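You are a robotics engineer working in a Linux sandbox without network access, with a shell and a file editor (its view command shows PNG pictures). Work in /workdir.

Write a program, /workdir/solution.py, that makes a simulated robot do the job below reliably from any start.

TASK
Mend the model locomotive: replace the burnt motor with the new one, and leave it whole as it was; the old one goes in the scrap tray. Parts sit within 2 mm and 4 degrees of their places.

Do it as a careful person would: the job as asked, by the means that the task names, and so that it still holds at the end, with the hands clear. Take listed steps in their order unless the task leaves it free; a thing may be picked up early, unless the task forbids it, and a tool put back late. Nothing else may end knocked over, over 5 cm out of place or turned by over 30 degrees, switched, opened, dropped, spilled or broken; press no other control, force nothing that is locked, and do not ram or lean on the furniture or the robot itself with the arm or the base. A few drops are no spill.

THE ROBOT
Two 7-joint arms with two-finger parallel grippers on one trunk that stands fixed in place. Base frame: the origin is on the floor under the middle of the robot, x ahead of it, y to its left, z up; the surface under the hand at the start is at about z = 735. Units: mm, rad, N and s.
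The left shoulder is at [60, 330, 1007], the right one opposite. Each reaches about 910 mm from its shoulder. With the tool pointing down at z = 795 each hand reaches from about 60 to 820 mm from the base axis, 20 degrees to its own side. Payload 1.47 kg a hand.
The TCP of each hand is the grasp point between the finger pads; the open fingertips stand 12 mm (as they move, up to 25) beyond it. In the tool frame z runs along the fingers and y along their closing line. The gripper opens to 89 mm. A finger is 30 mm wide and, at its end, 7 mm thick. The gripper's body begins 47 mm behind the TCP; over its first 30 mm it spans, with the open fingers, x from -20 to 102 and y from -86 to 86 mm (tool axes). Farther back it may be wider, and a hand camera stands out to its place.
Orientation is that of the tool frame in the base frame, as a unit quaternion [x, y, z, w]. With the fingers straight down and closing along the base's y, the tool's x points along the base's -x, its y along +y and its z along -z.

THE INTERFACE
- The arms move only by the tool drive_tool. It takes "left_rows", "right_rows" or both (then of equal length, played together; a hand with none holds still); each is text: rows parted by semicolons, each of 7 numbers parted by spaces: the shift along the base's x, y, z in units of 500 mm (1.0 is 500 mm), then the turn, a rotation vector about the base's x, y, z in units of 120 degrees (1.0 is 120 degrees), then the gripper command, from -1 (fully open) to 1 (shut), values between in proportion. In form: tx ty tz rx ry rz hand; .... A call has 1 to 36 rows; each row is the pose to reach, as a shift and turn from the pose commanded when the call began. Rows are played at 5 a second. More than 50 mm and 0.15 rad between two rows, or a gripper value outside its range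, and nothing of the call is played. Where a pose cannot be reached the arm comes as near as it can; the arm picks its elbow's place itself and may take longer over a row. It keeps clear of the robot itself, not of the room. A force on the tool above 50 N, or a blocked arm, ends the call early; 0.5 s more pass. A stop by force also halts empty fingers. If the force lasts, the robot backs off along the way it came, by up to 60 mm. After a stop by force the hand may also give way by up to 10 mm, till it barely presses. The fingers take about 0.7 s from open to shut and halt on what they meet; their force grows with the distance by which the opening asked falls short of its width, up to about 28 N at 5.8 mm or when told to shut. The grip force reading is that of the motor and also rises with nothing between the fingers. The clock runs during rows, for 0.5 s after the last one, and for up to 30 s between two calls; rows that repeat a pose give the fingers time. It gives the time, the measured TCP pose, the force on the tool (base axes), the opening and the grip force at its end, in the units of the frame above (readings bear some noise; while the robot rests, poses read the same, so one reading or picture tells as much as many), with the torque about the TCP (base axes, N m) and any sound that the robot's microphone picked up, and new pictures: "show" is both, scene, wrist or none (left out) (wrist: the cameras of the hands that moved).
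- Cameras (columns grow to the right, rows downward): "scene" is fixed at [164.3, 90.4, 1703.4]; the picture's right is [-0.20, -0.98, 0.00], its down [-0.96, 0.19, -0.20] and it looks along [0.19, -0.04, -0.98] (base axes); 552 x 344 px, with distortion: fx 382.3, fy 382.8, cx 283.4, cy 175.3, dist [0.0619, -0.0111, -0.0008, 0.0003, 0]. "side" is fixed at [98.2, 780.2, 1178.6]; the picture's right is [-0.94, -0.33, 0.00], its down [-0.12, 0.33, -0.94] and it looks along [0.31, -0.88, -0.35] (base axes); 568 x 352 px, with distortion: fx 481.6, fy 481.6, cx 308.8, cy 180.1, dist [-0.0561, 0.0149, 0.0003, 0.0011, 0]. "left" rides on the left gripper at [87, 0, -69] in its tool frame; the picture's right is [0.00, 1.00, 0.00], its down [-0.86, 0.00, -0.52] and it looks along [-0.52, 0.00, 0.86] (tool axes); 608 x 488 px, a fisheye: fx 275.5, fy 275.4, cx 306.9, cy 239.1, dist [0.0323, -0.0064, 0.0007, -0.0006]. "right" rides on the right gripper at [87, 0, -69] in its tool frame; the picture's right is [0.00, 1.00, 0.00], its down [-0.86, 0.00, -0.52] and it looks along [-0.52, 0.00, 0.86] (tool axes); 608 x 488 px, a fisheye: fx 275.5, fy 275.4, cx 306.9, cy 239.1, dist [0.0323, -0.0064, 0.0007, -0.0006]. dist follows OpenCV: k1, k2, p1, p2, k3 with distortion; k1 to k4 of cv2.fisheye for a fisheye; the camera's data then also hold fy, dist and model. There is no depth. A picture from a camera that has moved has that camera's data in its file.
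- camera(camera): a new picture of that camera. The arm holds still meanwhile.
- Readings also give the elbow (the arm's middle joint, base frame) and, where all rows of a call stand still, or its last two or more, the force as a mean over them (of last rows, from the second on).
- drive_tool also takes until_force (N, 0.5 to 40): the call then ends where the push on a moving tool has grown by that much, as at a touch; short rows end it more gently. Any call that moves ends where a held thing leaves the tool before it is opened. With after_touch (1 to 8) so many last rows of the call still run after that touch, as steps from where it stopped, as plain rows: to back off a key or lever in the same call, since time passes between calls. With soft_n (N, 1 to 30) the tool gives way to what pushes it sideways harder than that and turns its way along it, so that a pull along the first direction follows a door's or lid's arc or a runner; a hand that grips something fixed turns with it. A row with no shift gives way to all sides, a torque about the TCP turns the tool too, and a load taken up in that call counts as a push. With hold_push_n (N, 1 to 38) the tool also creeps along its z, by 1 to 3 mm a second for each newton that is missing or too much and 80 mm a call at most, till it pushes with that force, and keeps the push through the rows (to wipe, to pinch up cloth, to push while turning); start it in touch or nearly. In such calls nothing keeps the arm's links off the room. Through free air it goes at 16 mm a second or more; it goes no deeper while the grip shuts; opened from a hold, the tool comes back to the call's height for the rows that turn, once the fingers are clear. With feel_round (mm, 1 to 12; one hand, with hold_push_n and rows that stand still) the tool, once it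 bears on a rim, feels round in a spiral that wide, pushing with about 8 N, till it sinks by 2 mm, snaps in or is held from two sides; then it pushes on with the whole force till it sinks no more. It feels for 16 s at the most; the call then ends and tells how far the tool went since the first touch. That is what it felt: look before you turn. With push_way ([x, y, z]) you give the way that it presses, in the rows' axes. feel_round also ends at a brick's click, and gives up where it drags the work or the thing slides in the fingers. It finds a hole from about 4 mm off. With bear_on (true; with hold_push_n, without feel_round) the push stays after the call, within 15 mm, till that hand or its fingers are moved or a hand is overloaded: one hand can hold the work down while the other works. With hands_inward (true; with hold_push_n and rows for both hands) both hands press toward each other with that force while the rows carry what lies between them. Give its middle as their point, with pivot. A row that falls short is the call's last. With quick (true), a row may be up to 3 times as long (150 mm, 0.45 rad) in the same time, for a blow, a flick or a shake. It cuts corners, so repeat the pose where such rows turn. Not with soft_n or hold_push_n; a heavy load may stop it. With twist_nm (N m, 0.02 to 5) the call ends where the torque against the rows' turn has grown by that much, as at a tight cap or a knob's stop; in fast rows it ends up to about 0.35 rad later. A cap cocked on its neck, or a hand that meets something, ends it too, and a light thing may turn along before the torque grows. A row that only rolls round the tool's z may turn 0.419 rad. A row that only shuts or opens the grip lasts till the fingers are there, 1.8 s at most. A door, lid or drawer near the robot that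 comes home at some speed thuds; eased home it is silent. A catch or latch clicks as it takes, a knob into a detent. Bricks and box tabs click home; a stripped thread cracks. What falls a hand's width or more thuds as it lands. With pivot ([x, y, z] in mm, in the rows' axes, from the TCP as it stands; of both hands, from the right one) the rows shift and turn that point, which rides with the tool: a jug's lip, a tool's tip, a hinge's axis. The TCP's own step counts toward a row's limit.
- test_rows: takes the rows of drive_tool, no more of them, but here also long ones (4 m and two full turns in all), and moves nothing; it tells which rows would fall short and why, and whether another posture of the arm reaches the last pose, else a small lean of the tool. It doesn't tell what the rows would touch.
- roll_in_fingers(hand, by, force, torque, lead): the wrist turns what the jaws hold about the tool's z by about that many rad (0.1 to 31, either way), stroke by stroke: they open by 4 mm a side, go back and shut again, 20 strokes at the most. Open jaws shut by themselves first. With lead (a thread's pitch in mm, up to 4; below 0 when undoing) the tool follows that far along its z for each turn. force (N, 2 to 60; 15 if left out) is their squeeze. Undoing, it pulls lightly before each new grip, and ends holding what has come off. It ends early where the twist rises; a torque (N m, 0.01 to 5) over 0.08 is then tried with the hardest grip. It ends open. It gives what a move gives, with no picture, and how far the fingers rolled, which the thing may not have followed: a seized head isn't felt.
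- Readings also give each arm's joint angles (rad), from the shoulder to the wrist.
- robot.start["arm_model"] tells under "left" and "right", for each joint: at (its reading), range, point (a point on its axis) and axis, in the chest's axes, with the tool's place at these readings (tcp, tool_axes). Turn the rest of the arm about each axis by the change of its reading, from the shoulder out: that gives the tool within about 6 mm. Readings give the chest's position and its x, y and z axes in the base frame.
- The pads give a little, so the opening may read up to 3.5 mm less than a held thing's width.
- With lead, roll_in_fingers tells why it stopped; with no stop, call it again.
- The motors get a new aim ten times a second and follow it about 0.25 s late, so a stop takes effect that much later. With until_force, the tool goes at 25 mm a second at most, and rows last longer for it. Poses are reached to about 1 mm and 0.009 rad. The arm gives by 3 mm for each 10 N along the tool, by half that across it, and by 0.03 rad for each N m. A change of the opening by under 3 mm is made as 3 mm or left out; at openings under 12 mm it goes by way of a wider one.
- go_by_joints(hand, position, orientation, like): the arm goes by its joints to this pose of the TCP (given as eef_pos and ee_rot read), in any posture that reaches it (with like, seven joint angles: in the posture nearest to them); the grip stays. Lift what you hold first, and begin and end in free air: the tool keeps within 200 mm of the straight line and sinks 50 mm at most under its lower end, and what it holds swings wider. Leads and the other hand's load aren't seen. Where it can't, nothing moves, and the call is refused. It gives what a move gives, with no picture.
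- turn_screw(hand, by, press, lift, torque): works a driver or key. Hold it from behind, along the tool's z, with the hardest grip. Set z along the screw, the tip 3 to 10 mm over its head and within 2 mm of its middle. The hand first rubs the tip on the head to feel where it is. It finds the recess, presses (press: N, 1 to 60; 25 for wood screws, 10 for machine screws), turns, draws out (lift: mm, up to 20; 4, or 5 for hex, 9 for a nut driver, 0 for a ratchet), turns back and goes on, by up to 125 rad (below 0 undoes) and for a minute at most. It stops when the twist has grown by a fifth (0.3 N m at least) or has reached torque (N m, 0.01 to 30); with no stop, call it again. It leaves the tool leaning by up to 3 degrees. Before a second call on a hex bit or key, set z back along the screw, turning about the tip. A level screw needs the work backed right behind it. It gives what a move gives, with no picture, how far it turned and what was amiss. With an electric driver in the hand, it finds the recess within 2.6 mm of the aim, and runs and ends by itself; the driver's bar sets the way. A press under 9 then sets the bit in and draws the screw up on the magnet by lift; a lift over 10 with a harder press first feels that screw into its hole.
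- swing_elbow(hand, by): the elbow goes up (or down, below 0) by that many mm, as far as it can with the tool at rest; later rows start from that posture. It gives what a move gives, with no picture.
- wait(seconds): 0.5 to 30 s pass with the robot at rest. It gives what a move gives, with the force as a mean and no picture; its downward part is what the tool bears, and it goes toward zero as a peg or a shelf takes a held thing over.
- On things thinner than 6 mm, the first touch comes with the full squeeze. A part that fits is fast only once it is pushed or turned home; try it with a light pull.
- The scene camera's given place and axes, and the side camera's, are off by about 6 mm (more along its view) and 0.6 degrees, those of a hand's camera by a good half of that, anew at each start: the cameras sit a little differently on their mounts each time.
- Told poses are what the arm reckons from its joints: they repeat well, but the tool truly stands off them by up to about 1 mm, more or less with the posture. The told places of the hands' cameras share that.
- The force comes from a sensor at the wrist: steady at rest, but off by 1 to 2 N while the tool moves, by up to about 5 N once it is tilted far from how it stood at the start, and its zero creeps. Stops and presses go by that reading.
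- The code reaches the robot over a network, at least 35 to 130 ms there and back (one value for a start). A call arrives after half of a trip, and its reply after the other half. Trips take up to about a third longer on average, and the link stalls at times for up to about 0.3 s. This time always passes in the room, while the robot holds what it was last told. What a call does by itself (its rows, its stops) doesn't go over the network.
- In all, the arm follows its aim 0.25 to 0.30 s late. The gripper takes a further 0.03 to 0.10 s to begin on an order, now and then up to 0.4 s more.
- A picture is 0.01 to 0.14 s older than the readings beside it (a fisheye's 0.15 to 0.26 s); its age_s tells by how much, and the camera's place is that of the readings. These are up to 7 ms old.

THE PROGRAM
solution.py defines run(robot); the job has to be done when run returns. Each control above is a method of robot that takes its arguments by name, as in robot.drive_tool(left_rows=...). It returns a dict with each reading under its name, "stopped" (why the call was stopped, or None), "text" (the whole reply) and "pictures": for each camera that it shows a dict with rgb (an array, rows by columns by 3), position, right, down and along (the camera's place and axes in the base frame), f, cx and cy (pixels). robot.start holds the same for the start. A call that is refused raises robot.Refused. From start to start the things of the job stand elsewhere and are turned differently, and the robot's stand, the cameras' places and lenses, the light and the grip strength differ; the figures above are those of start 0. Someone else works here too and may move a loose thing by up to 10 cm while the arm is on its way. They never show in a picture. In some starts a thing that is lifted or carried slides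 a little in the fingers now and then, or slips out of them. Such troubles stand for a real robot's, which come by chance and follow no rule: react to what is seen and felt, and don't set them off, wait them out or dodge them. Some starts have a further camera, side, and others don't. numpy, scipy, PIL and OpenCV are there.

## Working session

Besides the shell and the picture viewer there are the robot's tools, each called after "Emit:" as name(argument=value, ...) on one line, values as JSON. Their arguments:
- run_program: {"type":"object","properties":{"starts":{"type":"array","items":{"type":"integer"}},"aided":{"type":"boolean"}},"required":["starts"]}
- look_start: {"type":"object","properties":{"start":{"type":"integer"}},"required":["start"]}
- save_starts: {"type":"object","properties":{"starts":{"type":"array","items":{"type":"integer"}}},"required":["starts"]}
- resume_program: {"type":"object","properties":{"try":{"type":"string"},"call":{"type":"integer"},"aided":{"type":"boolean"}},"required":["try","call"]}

Start 0 reads:
clock: 0.0
left_eef_pos: [463.8, 264.0, 1006.9]
left_ee_rot: [0.0, 1.0, 0.0, 0.0]
left_wrist_force: [0.0, 0.0, 0.0]
left_ft_torque: [0.0, 0.0, 0.0]
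left_gripper_width: 88.8
left_finger_force: 0.0
left_joint angles: [0.609, -0.248, -0.407, 2.162, -0.103, 1.21, -2.89]
left_elbow: [51.2, 360.9, 1303.2]
right_eef_pos: [446.6, -121.1, 1042.6]
right_ee_rot: [0.0, 1.0, 0.0, 0.0]
right_wrist_force: [0.0, 0.0, 0.0]
right_ft_torque: [0.0, 0.0, 0.0]
right_gripper_width: 88.8
right_finger_force: 0.0
right_joint angles: [0.792, -0.141, -0.276, 1.97, -0.04, 1.306, -2.613]
right_elbow: [77.0, -334.1, 1304.2]
chest position: [-0.1, 0.1, 1007.1]
chest axes: [[1.0, 0.0, 0.0], [0.0, 1.0, 0.0], [0.0, 0.0, 1.0]]
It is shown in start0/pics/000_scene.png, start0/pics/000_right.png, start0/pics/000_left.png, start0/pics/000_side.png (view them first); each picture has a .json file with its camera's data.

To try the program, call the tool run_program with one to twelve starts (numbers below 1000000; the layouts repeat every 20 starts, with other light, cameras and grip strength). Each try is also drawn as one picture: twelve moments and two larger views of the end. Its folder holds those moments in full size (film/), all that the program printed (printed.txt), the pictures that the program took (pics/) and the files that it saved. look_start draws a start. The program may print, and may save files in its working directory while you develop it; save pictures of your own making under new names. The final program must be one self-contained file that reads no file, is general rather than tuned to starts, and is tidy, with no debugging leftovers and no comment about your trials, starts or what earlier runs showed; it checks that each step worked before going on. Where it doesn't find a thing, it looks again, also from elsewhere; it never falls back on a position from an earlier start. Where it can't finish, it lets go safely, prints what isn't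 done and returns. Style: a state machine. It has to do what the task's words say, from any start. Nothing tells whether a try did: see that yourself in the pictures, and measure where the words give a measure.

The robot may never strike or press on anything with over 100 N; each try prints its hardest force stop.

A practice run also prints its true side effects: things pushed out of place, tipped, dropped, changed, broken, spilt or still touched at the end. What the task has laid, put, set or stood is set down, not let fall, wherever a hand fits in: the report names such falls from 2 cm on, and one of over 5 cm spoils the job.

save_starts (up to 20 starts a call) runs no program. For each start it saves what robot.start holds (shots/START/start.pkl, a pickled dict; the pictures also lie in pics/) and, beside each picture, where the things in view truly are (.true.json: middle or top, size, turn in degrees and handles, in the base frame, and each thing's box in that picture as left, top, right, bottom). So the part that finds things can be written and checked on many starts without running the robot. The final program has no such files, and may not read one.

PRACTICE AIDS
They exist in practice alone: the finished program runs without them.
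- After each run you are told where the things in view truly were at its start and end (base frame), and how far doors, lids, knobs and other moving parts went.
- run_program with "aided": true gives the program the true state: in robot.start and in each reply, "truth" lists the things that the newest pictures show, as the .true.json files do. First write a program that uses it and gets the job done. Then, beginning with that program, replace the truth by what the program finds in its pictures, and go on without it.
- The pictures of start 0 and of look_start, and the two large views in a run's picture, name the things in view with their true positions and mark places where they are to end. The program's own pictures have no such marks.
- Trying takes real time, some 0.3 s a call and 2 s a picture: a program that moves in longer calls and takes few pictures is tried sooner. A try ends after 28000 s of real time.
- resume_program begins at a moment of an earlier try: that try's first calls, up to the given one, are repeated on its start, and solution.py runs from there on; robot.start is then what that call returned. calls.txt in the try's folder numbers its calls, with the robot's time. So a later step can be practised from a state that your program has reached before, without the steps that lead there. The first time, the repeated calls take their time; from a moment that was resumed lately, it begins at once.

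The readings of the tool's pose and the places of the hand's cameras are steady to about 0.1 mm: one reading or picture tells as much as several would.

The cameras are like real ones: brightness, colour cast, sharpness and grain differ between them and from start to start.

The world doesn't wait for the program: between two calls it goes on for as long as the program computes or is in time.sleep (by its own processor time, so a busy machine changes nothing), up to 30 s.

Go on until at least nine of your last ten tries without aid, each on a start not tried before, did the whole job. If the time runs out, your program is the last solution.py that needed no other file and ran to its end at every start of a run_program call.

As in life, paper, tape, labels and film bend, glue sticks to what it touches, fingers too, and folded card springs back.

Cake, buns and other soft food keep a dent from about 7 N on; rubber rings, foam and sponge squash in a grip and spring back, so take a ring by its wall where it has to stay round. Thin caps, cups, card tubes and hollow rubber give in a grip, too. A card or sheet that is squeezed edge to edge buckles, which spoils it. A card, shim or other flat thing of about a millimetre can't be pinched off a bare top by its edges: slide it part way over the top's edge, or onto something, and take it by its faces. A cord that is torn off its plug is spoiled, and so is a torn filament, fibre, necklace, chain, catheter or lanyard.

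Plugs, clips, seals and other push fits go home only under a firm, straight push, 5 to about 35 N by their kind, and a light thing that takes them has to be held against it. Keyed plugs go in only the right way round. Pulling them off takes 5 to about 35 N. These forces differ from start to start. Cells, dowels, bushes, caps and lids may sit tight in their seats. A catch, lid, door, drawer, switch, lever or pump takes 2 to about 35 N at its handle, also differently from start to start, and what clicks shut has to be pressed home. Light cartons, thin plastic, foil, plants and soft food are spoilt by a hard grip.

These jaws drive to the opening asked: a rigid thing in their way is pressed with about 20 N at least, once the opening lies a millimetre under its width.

```bash
cd /workdir; ls -laR . | head -50; cat start0/pics/*.json
```

```text
.:
total 16
drwxr-xr-x  4 agent agent 4096 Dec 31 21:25 .
drwxr-xr-x 22 root  root  4096 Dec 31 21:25 ..
drwxr-xr-x  2 agent agent 4096 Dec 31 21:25 pics
drwxr-xr-x  3 agent agent 4096 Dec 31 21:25 start0

./pics:
total 8
drwxr-xr-x 2 agent agent 4096 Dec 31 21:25 .
drwxr-xr-x 4 agent agent 4096 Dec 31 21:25 ..

./start0:
total 12
drwxr-xr-x 3 agent agent 4096 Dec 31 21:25 .
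drwxr-xr-x 4 agent agent 4096 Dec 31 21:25 ..
drwxr-xr-x 2 agent agent 4096 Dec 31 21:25 pics

./start0/pics:
total 1452
drwxr-xr-x 2 agent agent   4096 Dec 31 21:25 .
drwxr-xr-x 3 agent agent   4096 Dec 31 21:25 ..
-rw-r--r-- 1 agent agent    270 Jan  1  1970 000_left.json
-rw-r--r-- 1 agent agent 467718 Jan  1  1970 000_left.png
-rw-r--r-- 1 agent agent    272 Jan  1  1970 000_right.json
-rw-r--r-- 1 agent agent 398903 Jan  1  1970 000_right.png
-rw-r--r-- 1 agent agent    275 Jan  1  1970 000_scene.json
-rw-r--r-- 1 agent agent 300973 Jan  1  1970 000_scene.png
-rw-r--r-- 1 agent agent    274 Jan  1  1970 000_side.json
-rw-r--r-- 1 agent agent 284762 Jan  1  1970 000_side.png
{"position": [377.4, 263.3, 1076.3], "right": [-0.0011, 1.0, 0.0002], "down": [0.8556, 0.0008, 0.5176], "along": [0.5176, 0.0007, -0.8556], "f": 275.5, "cx": 306.9, "cy": 239.1, "fy": 275.4, "dist": [0.0323, -0.0064, 0.0007, -0.0006], "model": "fisheye", "age_s": 0.227}{"position": [359.8, -122.0, 1111.0], "right": [-0.0005, 1.0, 0.0012], "down": [0.8556, -0.0001, 0.5176], "along": [0.5176, 0.0014, -0.8556], "f": 275.5, "cx": 306.9, "cy": 239.1, "fy": 275.4, "dist": [0.0323, -0.0064, 0.0007, -0.0006], "model": "fisheye", "age_s": 0.216}{"position": [164.3, 90.4, 1703.4], "right": [-0.1961, -0.9806, 0.0], "down": [-0.9611, 0.1922, -0.1983], "along": [0.1945, -0.0389, -0.9801], "f": 382.3, "cx": 283.4, "cy": 175.3, "fy": 382.8, "dist": [0.0619, -0.0111, -0.0008, 0.0003, 0], "model": "radial", "age_s": 0.098}{"position": [98.2, 780.2, 1178.6], "right": [-0.9441, -0.3298, 0.0], "down": [-0.1163, 0.3329, -0.9358], "along": [0.3086, -0.8834, -0.3526], "f": 481.6, "cx": 308.8, "cy": 180.1, "fy": 481.6, "dist": [-0.0561, 0.0149, 0.0003, 0.0011, 0], "model": "radial", "age_s": 0.098}
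```

View /workdir/start0/pics/000_scene.png

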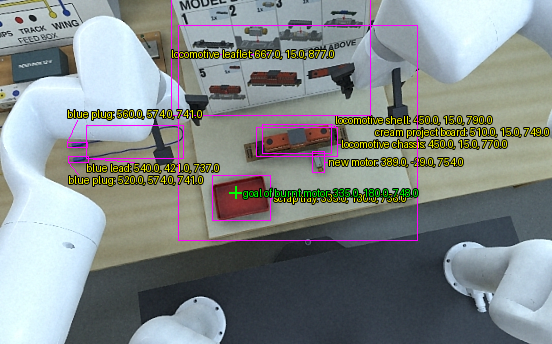

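View /workdir/start0/pics/000_right.png

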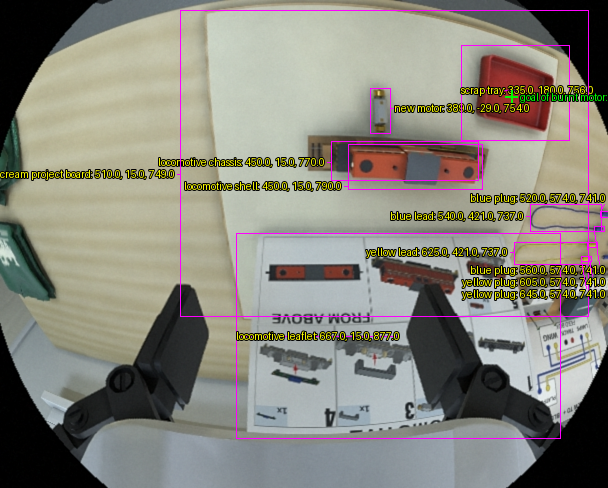

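View /workdir/start0/pics/000_left.png

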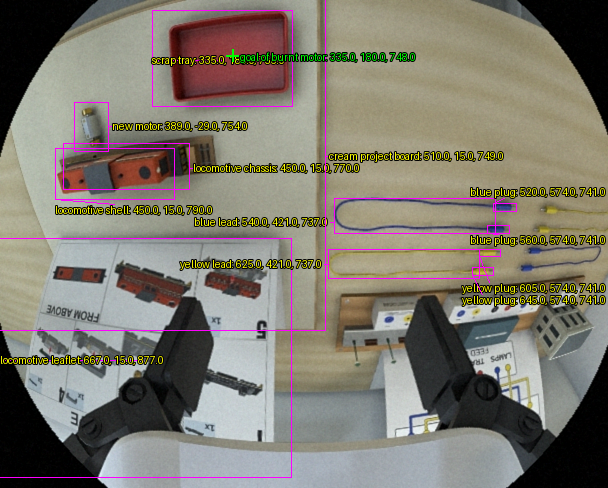

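View /workdir/start0/pics/000_side.png

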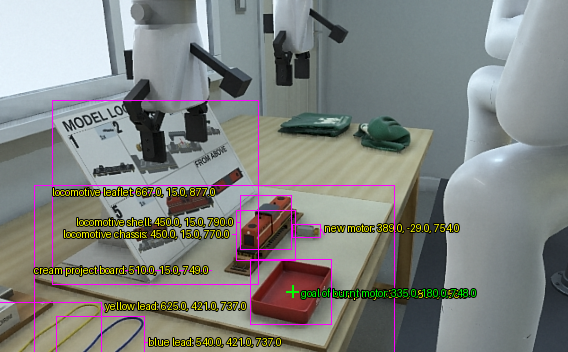

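Emit:
save_starts(starts=[0,1,2,3,4,5,6,7,8,9,10,11,12,13,14,15,16,17,18,19])

```text
shots/0: start.pkl, pics/000_scene.true.json, pics/000_right.true.json, pics/000_left.true.json, pics/000_side.true.json
shots/1: start.pkl, pics/000_scene.true.json, pics/000_right.true.json, pics/000_left.true.json, pics/000_side.true.json
shots/2: start.pkl, pics/000_scene.true.json, pics/000_right.true.json, pics/000_left.true.json, pics/000_side.true.json
shots/3: start.pkl, pics/000_scene.true.json, pics/000_right.true.json, pics/000_left.true.json, pics/000_side.true.json
shots/4: start.pkl, pics/000_scene.true.json, pics/000_right.true.json, pics/000_left.true.json, pics/000_side.true.json
shots/5: start.pkl, pics/000_scene.true.json, pics/000_right.true.json, pics/000_left.true.json, pics/000_side.true.json
shots/6: start.pkl, pics/000_scene.true.json, pics/000_right.true.json, pics/000_left.true.json, pics/000_side.true.json
shots/7: start.pkl, pics/000_scene.true.json, pics/000_right.true.json, pics/000_left.true.json, pics/000_side.true.json
shots/8: start.pkl, pics/000_scene.true.json, pics/000_right.true.json, pics/000_left.true.json, pics/000_side.true.json
shots/9: start.pkl, pics/000_scene.true.json, pics/000_right.true.json, pics/000_left.true.json, pics/000_side.true.json
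shots/10: start.pkl, pics/000_scene.true.json, pics/000_right.true.json, pics/000_left.true.json, pics/000_side.true.json
shots/11: start.pkl, pics/000_scene.true.json, pics/000_right.true.json, pics/000_left.true.json, pics/000_side.true.json
shots/12: start.pkl, pics/000_scene.true.json, pics/000_right.true.json, pics/000_left.true.json, pics/000_side.true.json
shots/13: start.pkl, pics/000_scene.true.json, pics/000_right.true.json, pics/000_left.true.json, pics/000_side.true.json
shots/14: start.pkl, pics/000_scene.true.json, pics/000_right.true.json, pics/000_left.true.json, pics/000_side.true.json
shots/15: start.pkl, pics/000_scene.true.json, pics/000_right.true.json, pics/000_left.true.json, pics/000_side.true.json
shots/16: start.pkl, pics/000_scene.true.json, pics/000_right.true.json, pics/000_left.true.json, pics/000_side.true.json
shots/17: start.pkl, pics/000_scene.true.json, pics/000_right.true.json, pics/000_left.true.json, pics/000_side.true.json
shots/18: start.pkl, pics/000_scene.true.json, pics/000_right.true.json, pics/000_left.true.json, pics/000_side.true.json
shots/19: start.pkl, pics/000_scene.true.json, pics/000_right.true.json, pics/000_left.true.json, pics/000_side.true.json
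```

```bash
cd /workdir; ls -R shots | head -40; cat shots/0/pics/*scene.true.json; nproc; python3 -c "import cv2,scipy,numpy;print(cv2.__version__,scipy.__version__,numpy.__version__)"; python3 --version; pip list 2>/dev/null
```

```text
shots:
0
1
10
11
12
13
14
15
16
17
18
19
2
3
4
5
6
7
8
9

shots/0:
pics
start.pkl

shots/0/pics:
000_left.json
000_left.png
000_left.true.json
000_right.json
000_right.png
000_right.true.json
000_scene.json
000_scene.png
000_scene.true.json
000_side.json
000_side.png
000_side.true.json

{"time_s": 0.0, "things": [{"name": "new motor", "centre": [389.0, -29.0, 754.0], "size": [54.0, 16.0, 20.0], "yaw": -175.0, "tilt": 0, "foot_top_z": [744.0, 764.0], "box": [312, 151, 324, 172]}, {"name": "locomotive shell", "centre": [450.0, 15.0, 790.0], "size": [165.0, 37.0, 43.0], "yaw": -90.0, "tilt": 0, "foot_top_z": [769.0, 812.0], "box": [262, 124, 331, 153]}, {"name": "scrap tray", "top": [335.0, 180.0, 748.0], "size": [124.0, 84.0], "yaw": -90.0}, {"name": "scrap tray", "centre": [335.0, 180.0, 756.0], "size": [130.0, 90.0, 25.0], "yaw": -90.0, "tilt": 0, "foot_top_z": [744.0, 769.0], "box": [212, 175, 270, 220]}, {"name": "locomotive chassis", "centre": [450.0, 15.0, 770.0], "size": [210.0, 37.0, 36.0], "yaw": -90.0, "tilt": 0, "foot_top_z": [752.0, 788.0], "box": [256, 127, 337, 156]}, {"name": "blue lead", "centre": [540.0, 421.0, 737.0], "corners": [[520.0, 551.0, 741.0], [526.0, 308.0, 737.0], [557.0, 311.0, 737.0], [560.0, 551.0, 741.0]], "top_z": 741.0, "box": [86, 125, 183, 158]}, {"name": "locomotive leaflet", "centre": [667.0, 15.0, 877.0], "size": [420.0, 193.0, 265.0], "yaw": -90.0, "tilt": 0, "foot_top_z": [744.0, 1009.0], "box": [171, -2, 370, 115]}, {"name": "cream project board", "centre": [510.0, 15.0, 749.0], "size": [530.0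, 520.0, 29.0], "yaw": -90.0, "tilt": 0, "foot_top_z": [735.0, 764.0], "box": [178, 25, 417, 240]}, {"name": "yellow lead", "centre": [625.0, 421.0, 737.0], "corners": [[605.0, 551.0, 741.0], [611.0, 303.0, 737.0], [642.0, 306.0, 737.0], [645.0, 551.0, 741.0]], "top_z": 741.0}, {"name": "blue plug", "centre": [520.0, 574.0, 741.0], "size": [13.0, 11.0, 49.0], "yaw": 180.0, "tilt": 90, "foot_top_z": [735.0, 746.0], "box": [68, 156, 88, 162]}, {"name": "blue plug", "centre": [560.0, 574.0, 741.0], "size": [13.0, 11.0, 49.0], "yaw": -180.0, "tilt": 90, "foot_top_z": [735.0, 746.0], "box": [67, 142, 87, 147]}, {"name": "yellow plug", "centre": [605.0, 574.0, 741.0], "size": [13.0, 11.0, 49.0], "yaw": -180.0, "tilt": 90, "foot_top_z": [735.0, 746.0]}, {"name": "yellow plug", "centre": [645.0, 574.0, 741.0], "size": [13.0, 11.0, 49.0], "yaw": 180.0, "tilt": 90, "foot_top_z": [735.0, 746.0]}]}2
4.12.0 1.16.1 2.3.5
Python 3.13.15
```

```bash
cd /workdir; cat > ov.py <<'E'
import json,glob,pickle,numpy as np,cv2
for s in range(20):
    d={}
    for f in glob.glob(f'shots/{s}/pics/*.true.json'):
        for t in json.load(open(f))['things']:
            if 'centre' in t: d[t['name']]=t
    st=pickle.load(open(f'shots/{s}/start.pkl','rb'))
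    print(s,list(st['pictures']),st['left_eef_pos'],st['right_eef_pos'])
    for k,t in d.items():
        if any(w in k for w in ['motor','loco','tray','board']): print('   ',k,t['centre'],t.get('size'),t.get('yaw'),t.get('tilt'))
    print('    others',[k for k in d if not any(w in k for w in ['motor','loco','tray','board'])])
print(st.keys()); print(st['text']); print(st['arm_model'])
ims=[]
for s in range(20):
    im=cv2.imread(f'shots/{s}/pics/000_scene.png'); ims.append(cv2.resize(im,(552,344)))
for k in range(2):
  cv2.imwrite(f'ov{k}.png',np.vstack([np.hstack((ims+ims)[k*12+i*3:k*12+i*3+3]) for i in range(4)]))
E
python3 ov.py
```

```text
0 ['scene', 'right', 'left', 'side'] [463.8, 264.0, 1006.9] [446.6, -121.1, 1042.6]
    new motor [389.0, -29.0, 754.0] [54.0, 16.0, 20.0] -175.0 0
    locomotive shell [450.0, 15.0, 790.0] [165.0, 37.0, 43.0] -90.0 0
    scrap tray [335.0, 180.0, 756.0] [130.0, 90.0, 25.0] -90.0 0
    locomotive chassis [450.0, 15.0, 770.0] [210.0, 37.0, 36.0] -90.0 0
    locomotive leaflet [667.0, 15.0, 877.0] [420.0, 193.0, 265.0] -90.0 0
    cream project board [510.0, 15.0, 749.0] [530.0, 520.0, 29.0] -90.0 0
    others ['blue lead', 'yellow lead', 'blue plug', 'yellow plug']
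1 ['scene', 'right', 'left', 'side'] [437.9, 151.5, 1031.9] [377.7, -267.7, 1099.7]
    new motor [343.0, -204.0, 754.0] [54.0, 16.0, 20.0] -172.0 0
    locomotive shell [400.0, -35.0, 790.0] [165.0, 37.0, 43.0] -90.0 0
    locomotive leaflet [617.0, -35.0, 877.0] [420.0, 193.0, 265.0] -90.0 0
    locomotive chassis [400.0, -35.0, 770.0] [210.0, 37.0, 36.0] -90.0 0
    cream project board [460.0, -35.0, 749.0] [530.0, 520.0, 29.0] -90.0 0
    scrap tray [295.0, -42.0, 756.0] [130.0, 90.0, 25.0] 119.0 0
    others ['blue lead', 'yellow lead']
2 ['scene', 'right', 'left', 'side'] [366.9, 138.0, 1084.6] [421.2, -192.5, 1019.0]
    new motor [469.0, -49.0, 754.0] [54.0, 16.0, 20.0] 96.0 0
    locomotive shell [400.0, 15.0, 790.0] [165.0, 37.0, 43.0] -90.0 0
    locomotive chassis [400.0, 15.0, 770.0] [210.0, 37.0, 36.0] -90.0 0
    locomotive leaflet [617.0, 15.0, 877.0] [420.0, 193.0, 265.0] -90.0 0
    scrap tray [307.0, 53.0, 756.0] [130.0, 90.0, 25.0] 93.0 0
    cream project board [460.0, 15.0, 749.0] [530.0, 520.0, 29.0] -90.0 0
    others []
3 ['scene', 'right', 'left', 'side'] [358.4, 159.1, 1098.6] [418.8, -196.8, 1020.1]
    new motor [240.0, -97.0, 754.0] [54.0, 16.0, 20.0] 122.0 0
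    locomotive shell [400.0, -35.0, 790.0] [165.0, 37.0, 43.0] -90.0 0
    locomotive chassis [400.0, -35.0, 770.0] [210.0, 37.0, 36.0] -90.0 0
    locomotive leaflet [617.0, -35.0, 877.0] [420.0, 193.0, 265.0] -90.0 0
    cream project board [460.0, -35.0, 749.0] [530.0, 520.0, 29.0] -90.0 0
    scrap tray [285.0, 130.0, 756.0] [130.0, 90.0, 25.0] -90.0 0
    others ['blue lead']
4 ['scene', 'right', 'left', 'side'] [418.7, 197.0, 1011.8] [421.5, -191.0, 1042.1]
    new motor [334.0, -136.0, 754.0] [54.0, 16.0, 20.0] 168.0 0
    locomotive shell [400.0, 15.0, 790.0] [165.0, 37.0, 43.0] -90.0 0
    scrap tray [285.0, 180.0, 756.0] [130.0, 90.0, 25.0] -90.0 0
    locomotive chassis [400.0, 15.0, 770.0] [210.0, 37.0, 36.0] -90.0 0
    locomotive leaflet [617.0, 15.0, 877.0] [420.0, 193.0, 265.0] -90.0 0
    cream project board [460.0, 15.0, 749.0] [530.0, 520.0, 29.0] -90.0 0
    others ['blue lead', 'yellow lead']
5 ['scene', 'right', 'left', 'side'] [415.2, 205.5, 1066.6] [440.3, -140.9, 1065.5]
    new motor [329.0, 25.0, 754.0] [54.0, 16.0, 20.0] -43.0 0
    locomotive shell [400.0, 15.0, 790.0] [165.0, 37.0, 43.0] -90.0 0
    locomotive leaflet [617.0, 15.0, 877.0] [420.0, 193.0, 265.0] -90.0 0
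    scrap tray [285.0, 180.0, 756.0] [130.0, 90.0, 25.0] -90.0 0
    locomotive chassis [400.0, 15.0, 770.0] [210.0, 37.0, 36.0] -90.0 0
    cream project board [460.0, 15.0, 749.0] [530.0, 520.0, 29.0] -90.0 0
    others ['blue lead', 'yellow lead']
6 ['scene', 'right', 'left', 'side'] [495.4, 327.5, 1038.7] [443.4, -131.7, 1037.2]
    new motor [437.0, -114.0, 754.0] [54.0, 16.0, 20.0] 135.0 0
    locomotive shell [450.0, 65.0, 790.0] [165.0, 37.0, 43.0] -90.0 0
    locomotive chassis [450.0, 65.0, 770.0] [210.0, 37.0, 36.0] -90.0 0
    locomotive leaflet [667.0, 65.0, 877.0] [420.0, 193.0, 265.0] -90.0 0
    cream project board [510.0, 65.0, 749.0] [530.0, 520.0, 29.0] -90.0 0
    scrap tray [358.0, 101.0, 756.0] [130.0, 90.0, 25.0] -94.0 0
    others ['blue lead', 'yellow lead', 'blue plug', 'yellow plug']
7 ['scene', 'right', 'left', 'side'] [484.4, 394.2, 1023.5] [490.7, -63.9, 1038.0]
    new motor [395.0, -47.0, 754.0] [54.0, 16.0, 20.0] 45.0 0
    locomotive shell [450.0, 115.0, 790.0] [165.0, 37.0, 43.0] -90.0 0
    locomotive leaflet [667.0, 115.0, 877.0] [420.0, 193.0, 265.0] -90.0 0
    locomotive chassis [450.0, 115.0, 770.0] [210.0, 37.0, 36.0] -90.0 0
    scrap tray [335.0, 280.0, 756.0] [130.0, 90.0, 25.0] -90.0 0
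    cream project board [510.0, 115.0, 749.0] [530.0, 520.0, 29.0] -90.0 0
    others ['blue lead', 'yellow lead', 'blue plug', 'yellow plug']
8 ['scene', 'right', 'left', 'side'] [437.9, 148.2, 1062.8] [392.9, -244.2, 1084.2]
    new motor [475.0, -118.0, 754.0] [54.0, 16.0, 20.0] -59.0 0
    locomotive shell [400.0, -85.0, 790.0] [165.0, 37.0, 43.0] -90.0 0
    scrap tray [285.0, 80.0, 756.0] [130.0, 90.0, 25.0] -90.0 0
    locomotive chassis [400.0, -85.0, 770.0] [210.0, 37.0, 36.0] -90.0 0
    locomotive leaflet [617.0, -85.0, 877.0] [420.0, 193.0, 265.0] -90.0 0
    cream project board [460.0, -85.0, 749.0] [530.0, 520.0, 29.0] -90.0 0
    others ['blue lead', 'yellow lead']
9 ['scene', 'right', 'left', 'side'] [436.7, 155.3, 1010.7] [428.5, -175.0, 1044.0]
    new motor [431.0, -14.0, 754.0] [54.0, 16.0, 20.0] 41.0 0
    locomotive shell [500.0, -35.0, 790.0] [165.0, 37.0, 43.0] -90.0 0
    scrap tray [385.0, 130.0, 756.0] [130.0, 90.0, 25.0] -90.0 0
    locomotive chassis [500.0, -35.0, 770.0] [210.0, 37.0, 36.0] -90.0 0
    cream project board [560.0, -35.0, 749.0] [530.0, 520.0, 29.0] -90.0 0
    locomotive leaflet [717.0, -35.0, 877.0] [420.0, 193.0, 265.0] -90.0 0
    others ['blue lead', 'yellow lead']
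10 ['scene', 'right', 'left', 'side'] [412.1, 212.1, 1048.7] [430.1, -170.7, 1016.0]
    new motor [418.0, -178.0, 754.0] [54.0, 16.0, 20.0] -132.0 0
    locomotive shell [500.0, 15.0, 790.0] [165.0, 37.0, 43.0] -90.0 0
    scrap tray [385.0, 180.0, 756.0] [130.0, 90.0, 25.0] -90.0 0
    locomotive chassis [500.0, 15.0, 770.0] [210.0, 37.0, 36.0] -90.0 0
    cream project board [560.0, 15.0, 749.0] [530.0, 520.0, 29.0] -90.0 0
    locomotive leaflet [717.0, 15.0, 877.0] [420.0, 193.0, 265.0] -90.0 0
    others ['blue lead']
11 ['scene', 'right', 'left', 'side'] [478.9, 129.7, 1012.8] [489.1, -283.6, 1002.2]
    new motor [274.0, -115.0, 754.0] [54.0, 16.0, 20.0] -126.0 0
    locomotive shell [400.0, -35.0, 790.0] [165.0, 37.0, 43.0] -90.0 0
    locomotive leaflet [617.0, -35.0, 877.0] [420.0, 193.0, 265.0] -90.0 0
    locomotive chassis [400.0, -35.0, 770.0] [210.0, 37.0, 36.0] -90.0 0
    cream project board [460.0, -35.0, 749.0] [530.0, 520.0, 29.0] -90.0 0
    scrap tray [285.0, 130.0, 756.0] [130.0, 90.0, 25.0] -90.0 0
    others ['blue lead', 'yellow lead']
12 ['scene', 'right', 'left', 'side'] [370.8, 126.1, 1092.1] [429.8, -172.6, 1034.1]
    new motor [490.0, -204.0, 754.0] [54.0, 16.0, 20.0] 179.0 0
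    locomotive shell [500.0, -35.0, 790.0] [165.0, 37.0, 43.0] -90.0 0
    locomotive chassis [500.0, -35.0, 770.0] [210.0, 37.0, 36.0] -90.0 0
    scrap tray [385.0, 130.0, 756.0] [130.0, 90.0, 25.0] -90.0 0
    cream project board [560.0, -35.0, 749.0] [530.0, 520.0, 29.0] -90.0 0
    locomotive leaflet [717.0, -35.0, 877.0] [420.0, 193.0, 265.0] -90.0 0
    others []
13 ['scene', 'right', 'left', 'side'] [460.8, 352.3, 1024.3] [388.0, -53.0, 1091.5]
    new motor [297.0, -74.0, 754.0] [54.0, 16.0, 20.0] -34.0 0
    locomotive shell [450.0, 65.0, 790.0] [165.0, 37.0, 43.0] -90.0 0
    scrap tray [335.0, 230.0, 756.0] [130.0, 90.0, 25.0] -90.0 0
    locomotive chassis [450.0, 65.0, 770.0] [210.0, 37.0, 36.0] -90.0 0
    cream project board [510.0, 65.0, 749.0] [530.0, 520.0, 29.0] -90.0 0
    locomotive leaflet [667.0, 65.0, 877.0] [420.0, 193.0, 265.0] -90.0 0
    others ['blue lead', 'yellow lead', 'blue plug', 'yellow plug']
14 ['scene', 'right', 'left', 'side'] [421.3, 191.6, 1079.9] [436.7, -154.2, 1016.9]
    new motor [361.0, -114.0, 754.0] [54.0, 16.0, 20.0] -156.0 0
    locomotive shell [400.0, 65.0, 790.0] [165.0, 37.0, 43.0] -90.0 0
    locomotive chassis [400.0, 65.0, 770.0] [210.0, 37.0, 36.0] -90.0 0
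    locomotive leaflet [617.0, 65.0, 877.0] [420.0, 193.0, 265.0] -90.0 0
    cream project board [460.0, 65.0, 749.0] [530.0, 520.0, 29.0] -90.0 0
    scrap tray [283.0, 77.0, 756.0] [130.0, 90.0, 25.0] -97.0 0
    others ['blue lead']
15 ['scene', 'right', 'left', 'side'] [428.2, 175.8, 1019.2] [435.9, -231.4, 1078.7]
    new motor [440.0, -199.0, 754.0] [54.0, 16.0, 20.0] 141.0 0
    locomotive shell [500.0, -35.0, 790.0] [165.0, 37.0, 43.0] -90.0 0
    scrap tray [385.0, 130.0, 756.0] [130.0, 90.0, 25.0] -90.0 0
    locomotive chassis [500.0, -35.0, 770.0] [210.0, 37.0, 36.0] -90.0 0
    cream project board [560.0, -35.0, 749.0] [530.0, 520.0, 29.0] -90.0 0
    locomotive leaflet [717.0, -35.0, 877.0] [420.0, 193.0, 265.0] -90.0 0
    others ['blue lead', 'yellow lead']
16 ['scene', 'right', 'left', 'side'] [458.4, 59.3, 1004.6] [485.5, -275.1, 998.1]
    new motor [504.0, -108.0, 754.0] [54.0, 16.0, 20.0] -121.0 0
    locomotive shell [450.0, -85.0, 790.0] [165.0, 37.0, 43.0] -90.0 0
    locomotive chassis [450.0, -85.0, 770.0] [210.0, 37.0, 36.0] -90.0 0
    scrap tray [349.0, -54.0, 756.0] [130.0, 90.0, 25.0] 79.0 0
    locomotive leaflet [667.0, -85.0, 877.0] [420.0, 193.0, 265.0] -90.0 0
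    cream project board [510.0, -85.0, 749.0] [530.0, 520.0, 29.0] -90.0 0
    others ['blue lead', 'yellow lead']
17 ['scene', 'right', 'left', 'side'] [374.5, 114.8, 1070.4] [409.3, -216.2, 1093.4]
    new motor [292.0, -89.0, 754.0] [54.0, 16.0, 20.0] -145.0 0
    locomotive shell [450.0, -35.0, 790.0] [165.0, 37.0, 43.0] -90.0 0
    scrap tray [335.0, 130.0, 756.0] [130.0, 90.0, 25.0] -90.0 0
    locomotive chassis [450.0, -35.0, 770.0] [210.0, 37.0, 36.0] -90.0 0
    cream project board [510.0, -35.0, 749.0] [530.0, 520.0, 29.0] -90.0 0
    locomotive leaflet [667.0, -35.0, 877.0] [420.0, 193.0, 265.0] -90.0 0
    others []
18 ['scene', 'right', 'left', 'side'] [361.5, 289.0, 1082.0] [457.8, -66.4, 1001.8]
    new motor [294.0, -11.0, 754.0] [54.0, 16.0, 20.0] 124.0 0
    locomotive shell [400.0, 65.0, 790.0] [165.0, 37.0, 43.0] -90.0 0
    locomotive leaflet [617.0, 65.0, 877.0] [420.0, 193.0, 265.0] -90.0 0
    locomotive chassis [400.0, 65.0, 770.0] [210.0, 37.0, 36.0] -90.0 0
    cream project board [460.0, 65.0, 749.0] [530.0, 520.0, 29.0] -90.0 0
    scrap tray [285.0, 230.0, 756.0] [130.0, 90.0, 25.0] -90.0 0
    others ['blue lead', 'yellow lead']
19 ['scene', 'right', 'left', 'side'] [499.1, 325.8, 1032.6] [445.8, -126.3, 1029.6]
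    new motor [287.0, -44.0, 754.0] [54.0, 16.0, 20.0] 38.0 0
    locomotive shell [450.0, 65.0, 790.0] [165.0, 37.0, 43.0] -90.0 0
    locomotive chassis [450.0, 65.0, 770.0] [210.0, 37.0, 36.0] -90.0 0
    locomotive leaflet [667.0, 65.0, 877.0] [420.0, 193.0, 265.0] -90.0 0
    cream project board [510.0, 65.0, 749.0] [530.0, 520.0, 29.0] -90.0 0
    scrap tray [334.0, 66.0, 756.0] [130.0, 90.0, 25.0] 78.0 0
    others ['blue lead', 'yellow lead', 'blue plug', 'yellow plug']
dict_keys(['stopped', 'text', 'clock', 'left_eef_pos', 'left_ee_rot', 'left_wrist_force', 'left_ft_torque', 'left_gripper_width', 'left_finger_force', 'left_joint angles', 'left_elbow', 'right_eef_pos', 'right_ee_rot', 'right_wrist_force', 'right_ft_torque', 'right_gripper_width', 'right_finger_force', 'right_joint angles', 'right_elbow', 'chest position', 'chest axes', 'pictures', 'arm_model'])
clock: 0.0
left_eef_pos: [499.1, 325.8, 1032.6]
left_ee_rot: [0.0, 1.0, 0.001, 0.0]
left_wrist_force: [0.0, 0.0, 0.0]
left_ft_torque: [0.0, 0.0, 0.0]
left_gripper_width: 88.7
left_finger_force: 0.1
left_joint angles: [1.297, -0.361, -1.119, 1.986, -0.333, 1.333, -2.854]
left_elbow: [82.9, 422.0, 1288.7]
right_eef_pos: [445.8, -126.3, 1029.6]
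right_ee_rot: [0.0, 1.0, 0.0, 0.001]
right_wrist_force: [0.0, 0.0, 0.0]
right_ft_torque: [0.0, 0.0, 0.0]
right_gripper_width: 88.7
right_finger_force: 0.1
right_joint angles: [0.742, -0.148, -0.237, 2.018, -0.037, 1.267, -2.625]
right_elbow: [73.8, -333.9, 1304.0]
chest position: [0.1, -0.0, 1007.2]
chest axes: [[1.0, 0.0, 0.0], [0.0, 1.0, 0.0], [0.0, 0.0, 1.0]]
{'left': {'at': [1.29643, -0.36059, -1.11823, 1.98566, -0.33336, 1.33326, -2.85449], 'range': [[-3.05433, 3.05433], [-2.02458, 2.05949], [-3.05433, 3.05433], [-0.05236, 3.15905], [-3.05433, 3.05433], [-1.65806, 3.10669], [-3.05433, 3.05433]], 'point': [[60.0, 330.0, 0.0], [60.0, 330.0, 0.0], [32.0, 429.5, 274.2], [83.3, 421.6, 282.3], [426.3, 347.0, 272.6], [426.3, 347.0, 272.6], [499.1, 325.6, 175.5]], 'axis': [[0.0, 0.0, -1.0], [0.9626, 0.2709, 0.0], [0.0956, -0.3396, -0.9357], [0.193, 0.9285, -0.3172], [-0.9322, 0.2744, 0.2361], [0.2826, 0.9592, 0.0008], [0.0005, -0.0009, 1.0]], 'slides': [False, False, False, False, False, False, False], 'tcp': [499.1, 325.8, 25.7], 'tool_axes': [[-1.0, -0.0007, 0.0005], [-0.0007, 1.0, 0.0009], [-0.0005, 0.0009, -1.0]]}, 'right': {'at': [0.74142, -0.14783, -0.23824, 2.01673, -0.0363, 1.26763, -2.6255], 'range': [[-3.05433, 3.05433], [-2.02458, 2.05949], [-3.05433, 3.05433], [-0.05236, 3.15905], [-3.05433, 3.05433], [-1.65806, 3.10669], [-3.05433, 3.05433]], 'point': [[60.0, -330.0, 0.0], [60.0, -330.0, 0.0], [28.2, -359.2, 289.8], [73.7, -334.2, 297.3], [379.5, -163.8, 269.4], [379.5, -163.8, 269.4], [445.7, -126.2, 172.5]], 'axis': [[0.0, 0.0, 1.0], [-0.6753, 0.7376, 0.0], [-0.1087, -0.0995, 0.9891], [-0.4841, 0.8743, 0.0348], [0.8302, 0.4715, -0.2975], [-0.4938, 0.8696, 0.0001], [0.0009, 0.0006, -1.0]], 'slides': [False, False, False, False, False, False, False], 'tcp': [445.8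, -126.1, 22.7], 'tool_axes': [[-1.0, -0.0004, -0.0009], [-0.0004, 1.0, 0.0006], [0.0009, 0.0006, -1.0]]}}
```

View /workdir/ov0.png

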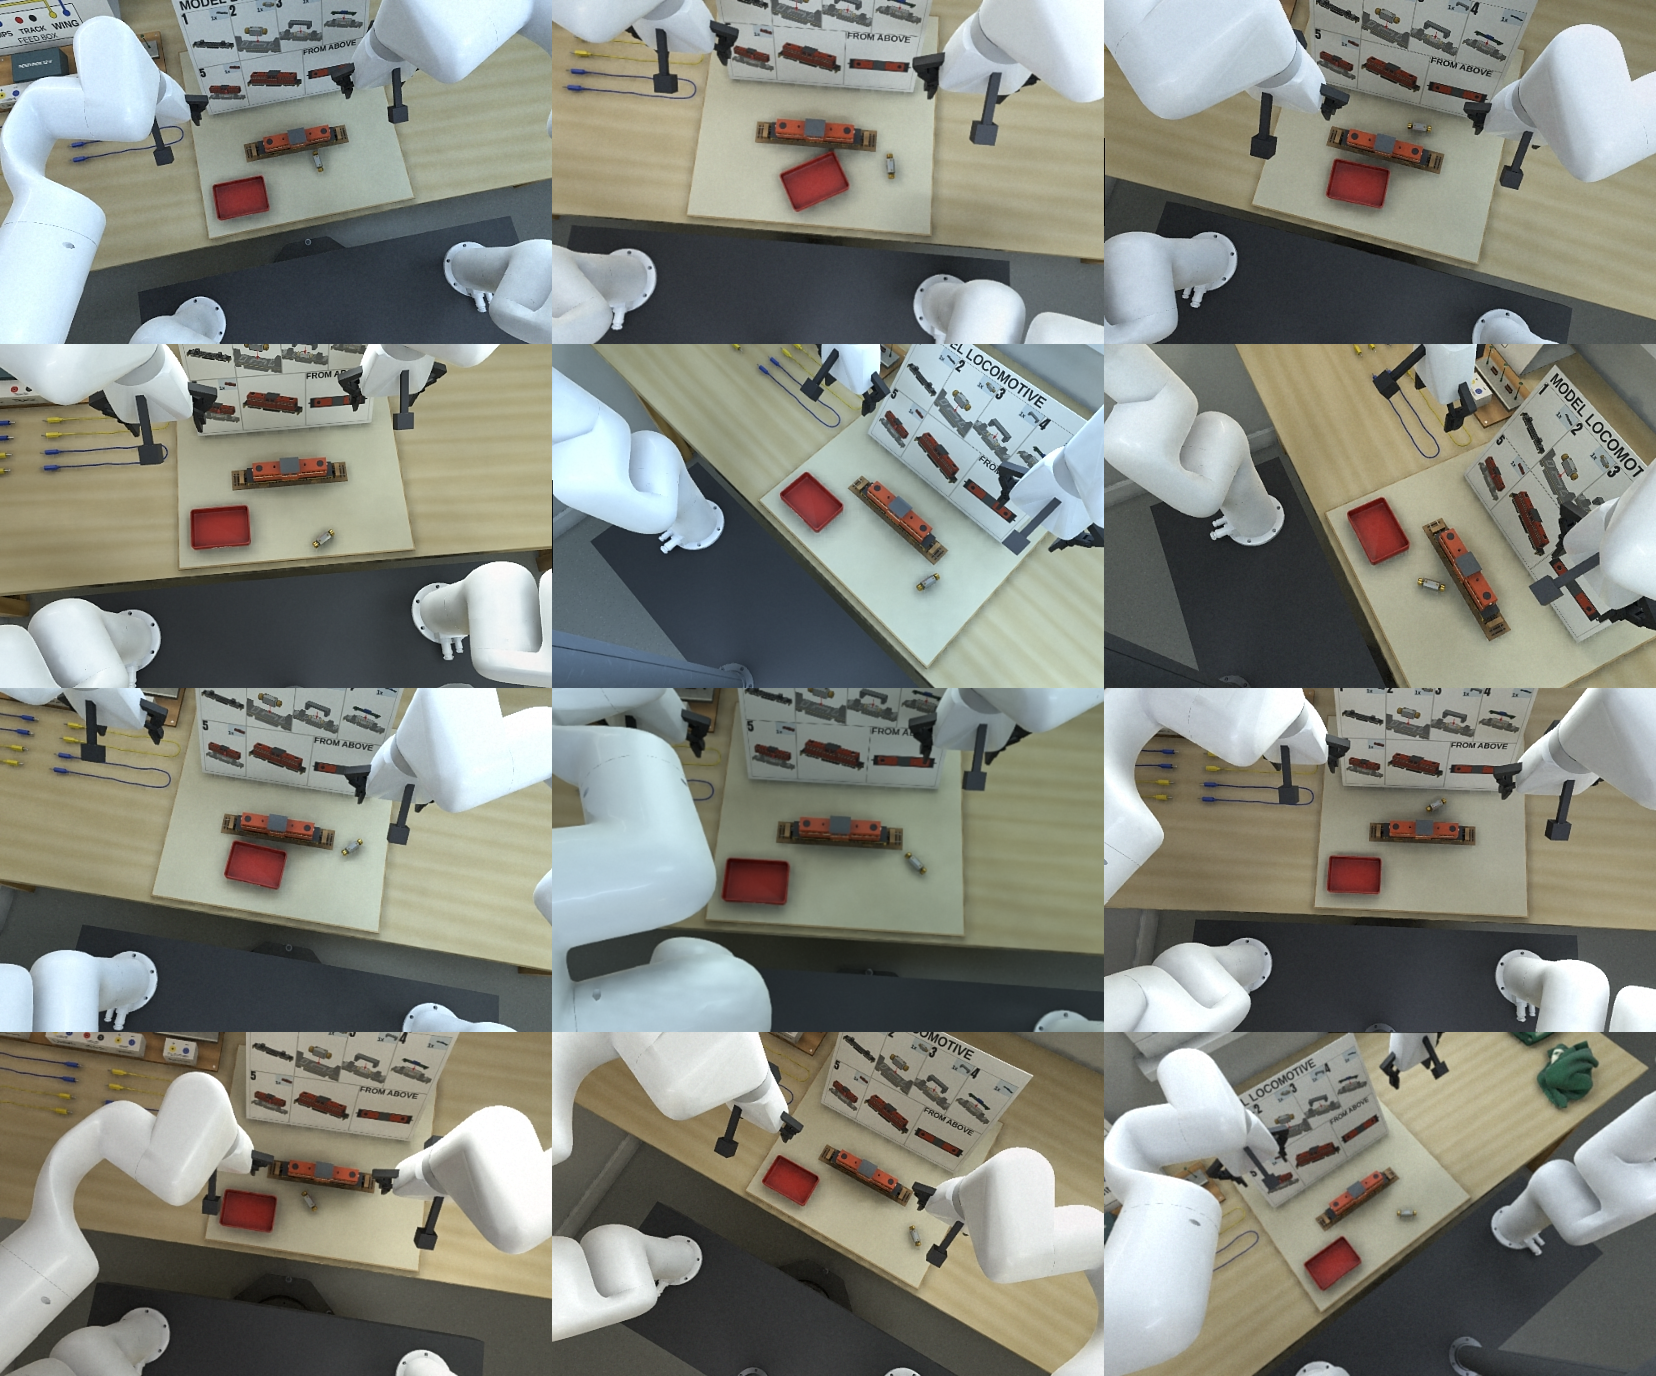

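View /workdir/ov1.png

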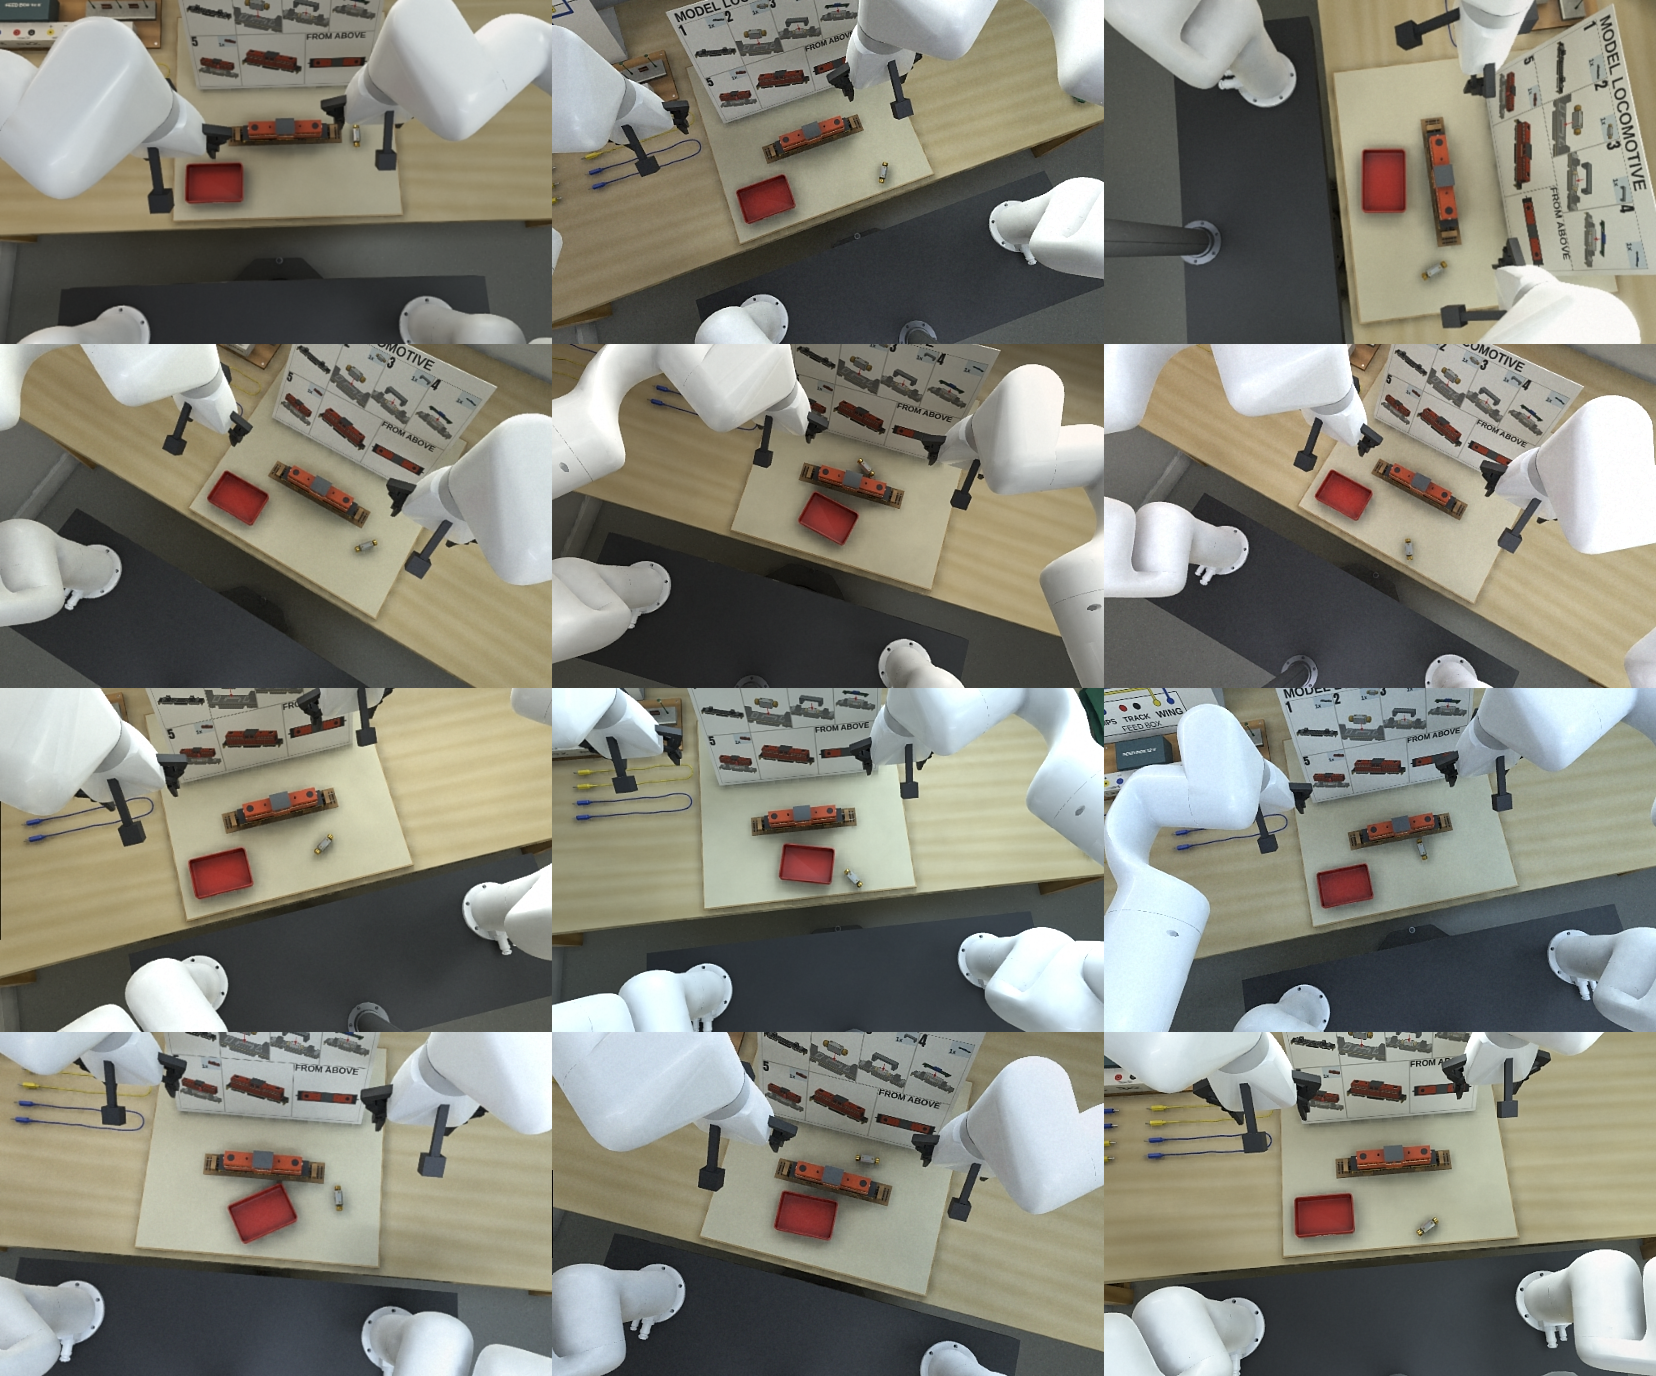

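```bash
cd /workdir; cat > base.py <<'E'
import numpy as np, cv2, pickle
from scipy.spatial.transform import Rotation as Rot
DOWN = Rot.from_quat([0,1,0,0])
def ori(yaw=0, pitch=0, roll=0):
    return Rot.from_euler('z',yaw,degrees=True)*Rot.from_euler('y',-pitch,degrees=True)*Rot.from_euler('x',roll,degrees=True)*DOWN
def gcmd(w): return float(np.clip(1-2*w/89.0,-1,1))
class Arm:
    def __init__(s,robot,name,grip=None):
        s.r=robot; s.n=name; st=robot.start
        s.p=np.array(st[name+'_eef_pos'],float); s.R=Rot.from_quat(st[name+'_ee_rot']); s.g=-1 if grip is None else grip; s.last=st
    def go(s,p=None,R=None,g=None,step=40,rstep=0.13,hold=0,**kw):
        p=s.p if p is None else np.array(p,float); R=s.R if R is None else R; g=s.g if g is None else g
        d=p-s.p; rv=(R*s.R.inv()).as_rotvec()
        n=max(1,int(np.ceil(max(np.linalg.norm(d)/step,np.linalg.norm(rv)/rstep))))
        rows=[np.r_[d*k/n/500,rv*k/n/np.radians(120),g] for k in range(1,n+1)]
        rows+= [rows[-1]]*hold
        o=s.r.drive_tool(**{s.n+'_rows':';'.join(' '.join('%.6f'%v for v in r) for r in rows)},**kw)
        s.g=g; s.last=o
        if o['stopped'] or 'soft_n' in kw or 'hold_push_n' in kw:
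            s.p=np.array(o[s.n+'_eef_pos'],float); s.R=Rot.from_quat(o[s.n+'_ee_rot'])
        else: s.p=p; s.R=R
        print(s.n,'->',np.round(p,1),'at',o[s.n+'_eef_pos'],o[s.n+'_ee_rot'],'F',o[s.n+'_wrist_force'],'T',o[s.n+'_ft_torque'],'w',o[s.n+'_gripper_width'],o[s.n+'_finger_force'],'stop',o['stopped'], [l for l in o['text'].split('\n') if 'sound' in l.lower() or 'heard' in l.lower()])
        return o
    def pic(s,name,cam=None):
        cam=cam or s.n
        o=s.r.camera(camera=cam); pc=o['pictures'][cam]
        pickle.dump(dict(pic=pc,pos=o[s.n+'_eef_pos'],rot=o[s.n+'_ee_rot'],truth=o.get('truth')),open(name+'.pkl','wb'))
        cv2.imwrite(name+'.png',pc['rgb'][:,:,::-1])
        return o
def find(truth,name):
    def walk(t):
        if isinstance(t,dict):
            if t.get('name')==name and 'centre' in t: yield t
            else:
                for v in t.values(): yield from walk(v)
        elif isinstance(t,list):
            for v in t: yield from walk(v)
    return next(walk(truth),None)
E
cat > e1.py <<'E'
def run(robot):
    print(str(robot.start['truth'])[:600])
    c=np.array(find(robot.start['truth'],'locomotive chassis')['centre'])
    L=Arm(robot,'left'); A=Arm(robot,'right')
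    L.go([400,400,1050])
    o=A.go([c[0]+90,c[1]+110,1060],ori(0,45)); print(o['text'])
    A.pic('leaf1')
    A.go([c[0]+90,c[1],1060],ori(0,45)); A.pic('leaf2')
    A.go([c[0]+90,c[1]-110,1060],ori(0,45)); A.pic('leaf3')
    A.go([c[0]+150,c[1]-130,1000],ori(0,40)); A.pic('leaf4')
    A.go([c[0]+150,c[1]-50,1000],ori(0,40)); A.pic('leaf5')
    A.go([c[0]+150,c[1]+50,1000],ori(0,40)); A.pic('leaf6')
    A.go([c[0]+80,c[1]+110,930],ori(0,30)); A.pic('leaf7')
    A.go([c[0]+80,c[1]-50,930],ori(0,30)); A.pic('leaf8')
    A.go([c[0]+30,c[1],900],ori(0,0)); A.pic('loco1')
    A.go([c[0],c[1],850],ori(0,0)); A.pic('loco2')
    A.go([c[0]-40,c[1],850],ori(0,15)); A.pic('loco3')
    o=A.go([c[0],c[1],870],ori(90,0)); A.pic('loco4'); print(o['text'])
E
cat base.py e1.py > solution.py
```

```text
(no output)
```

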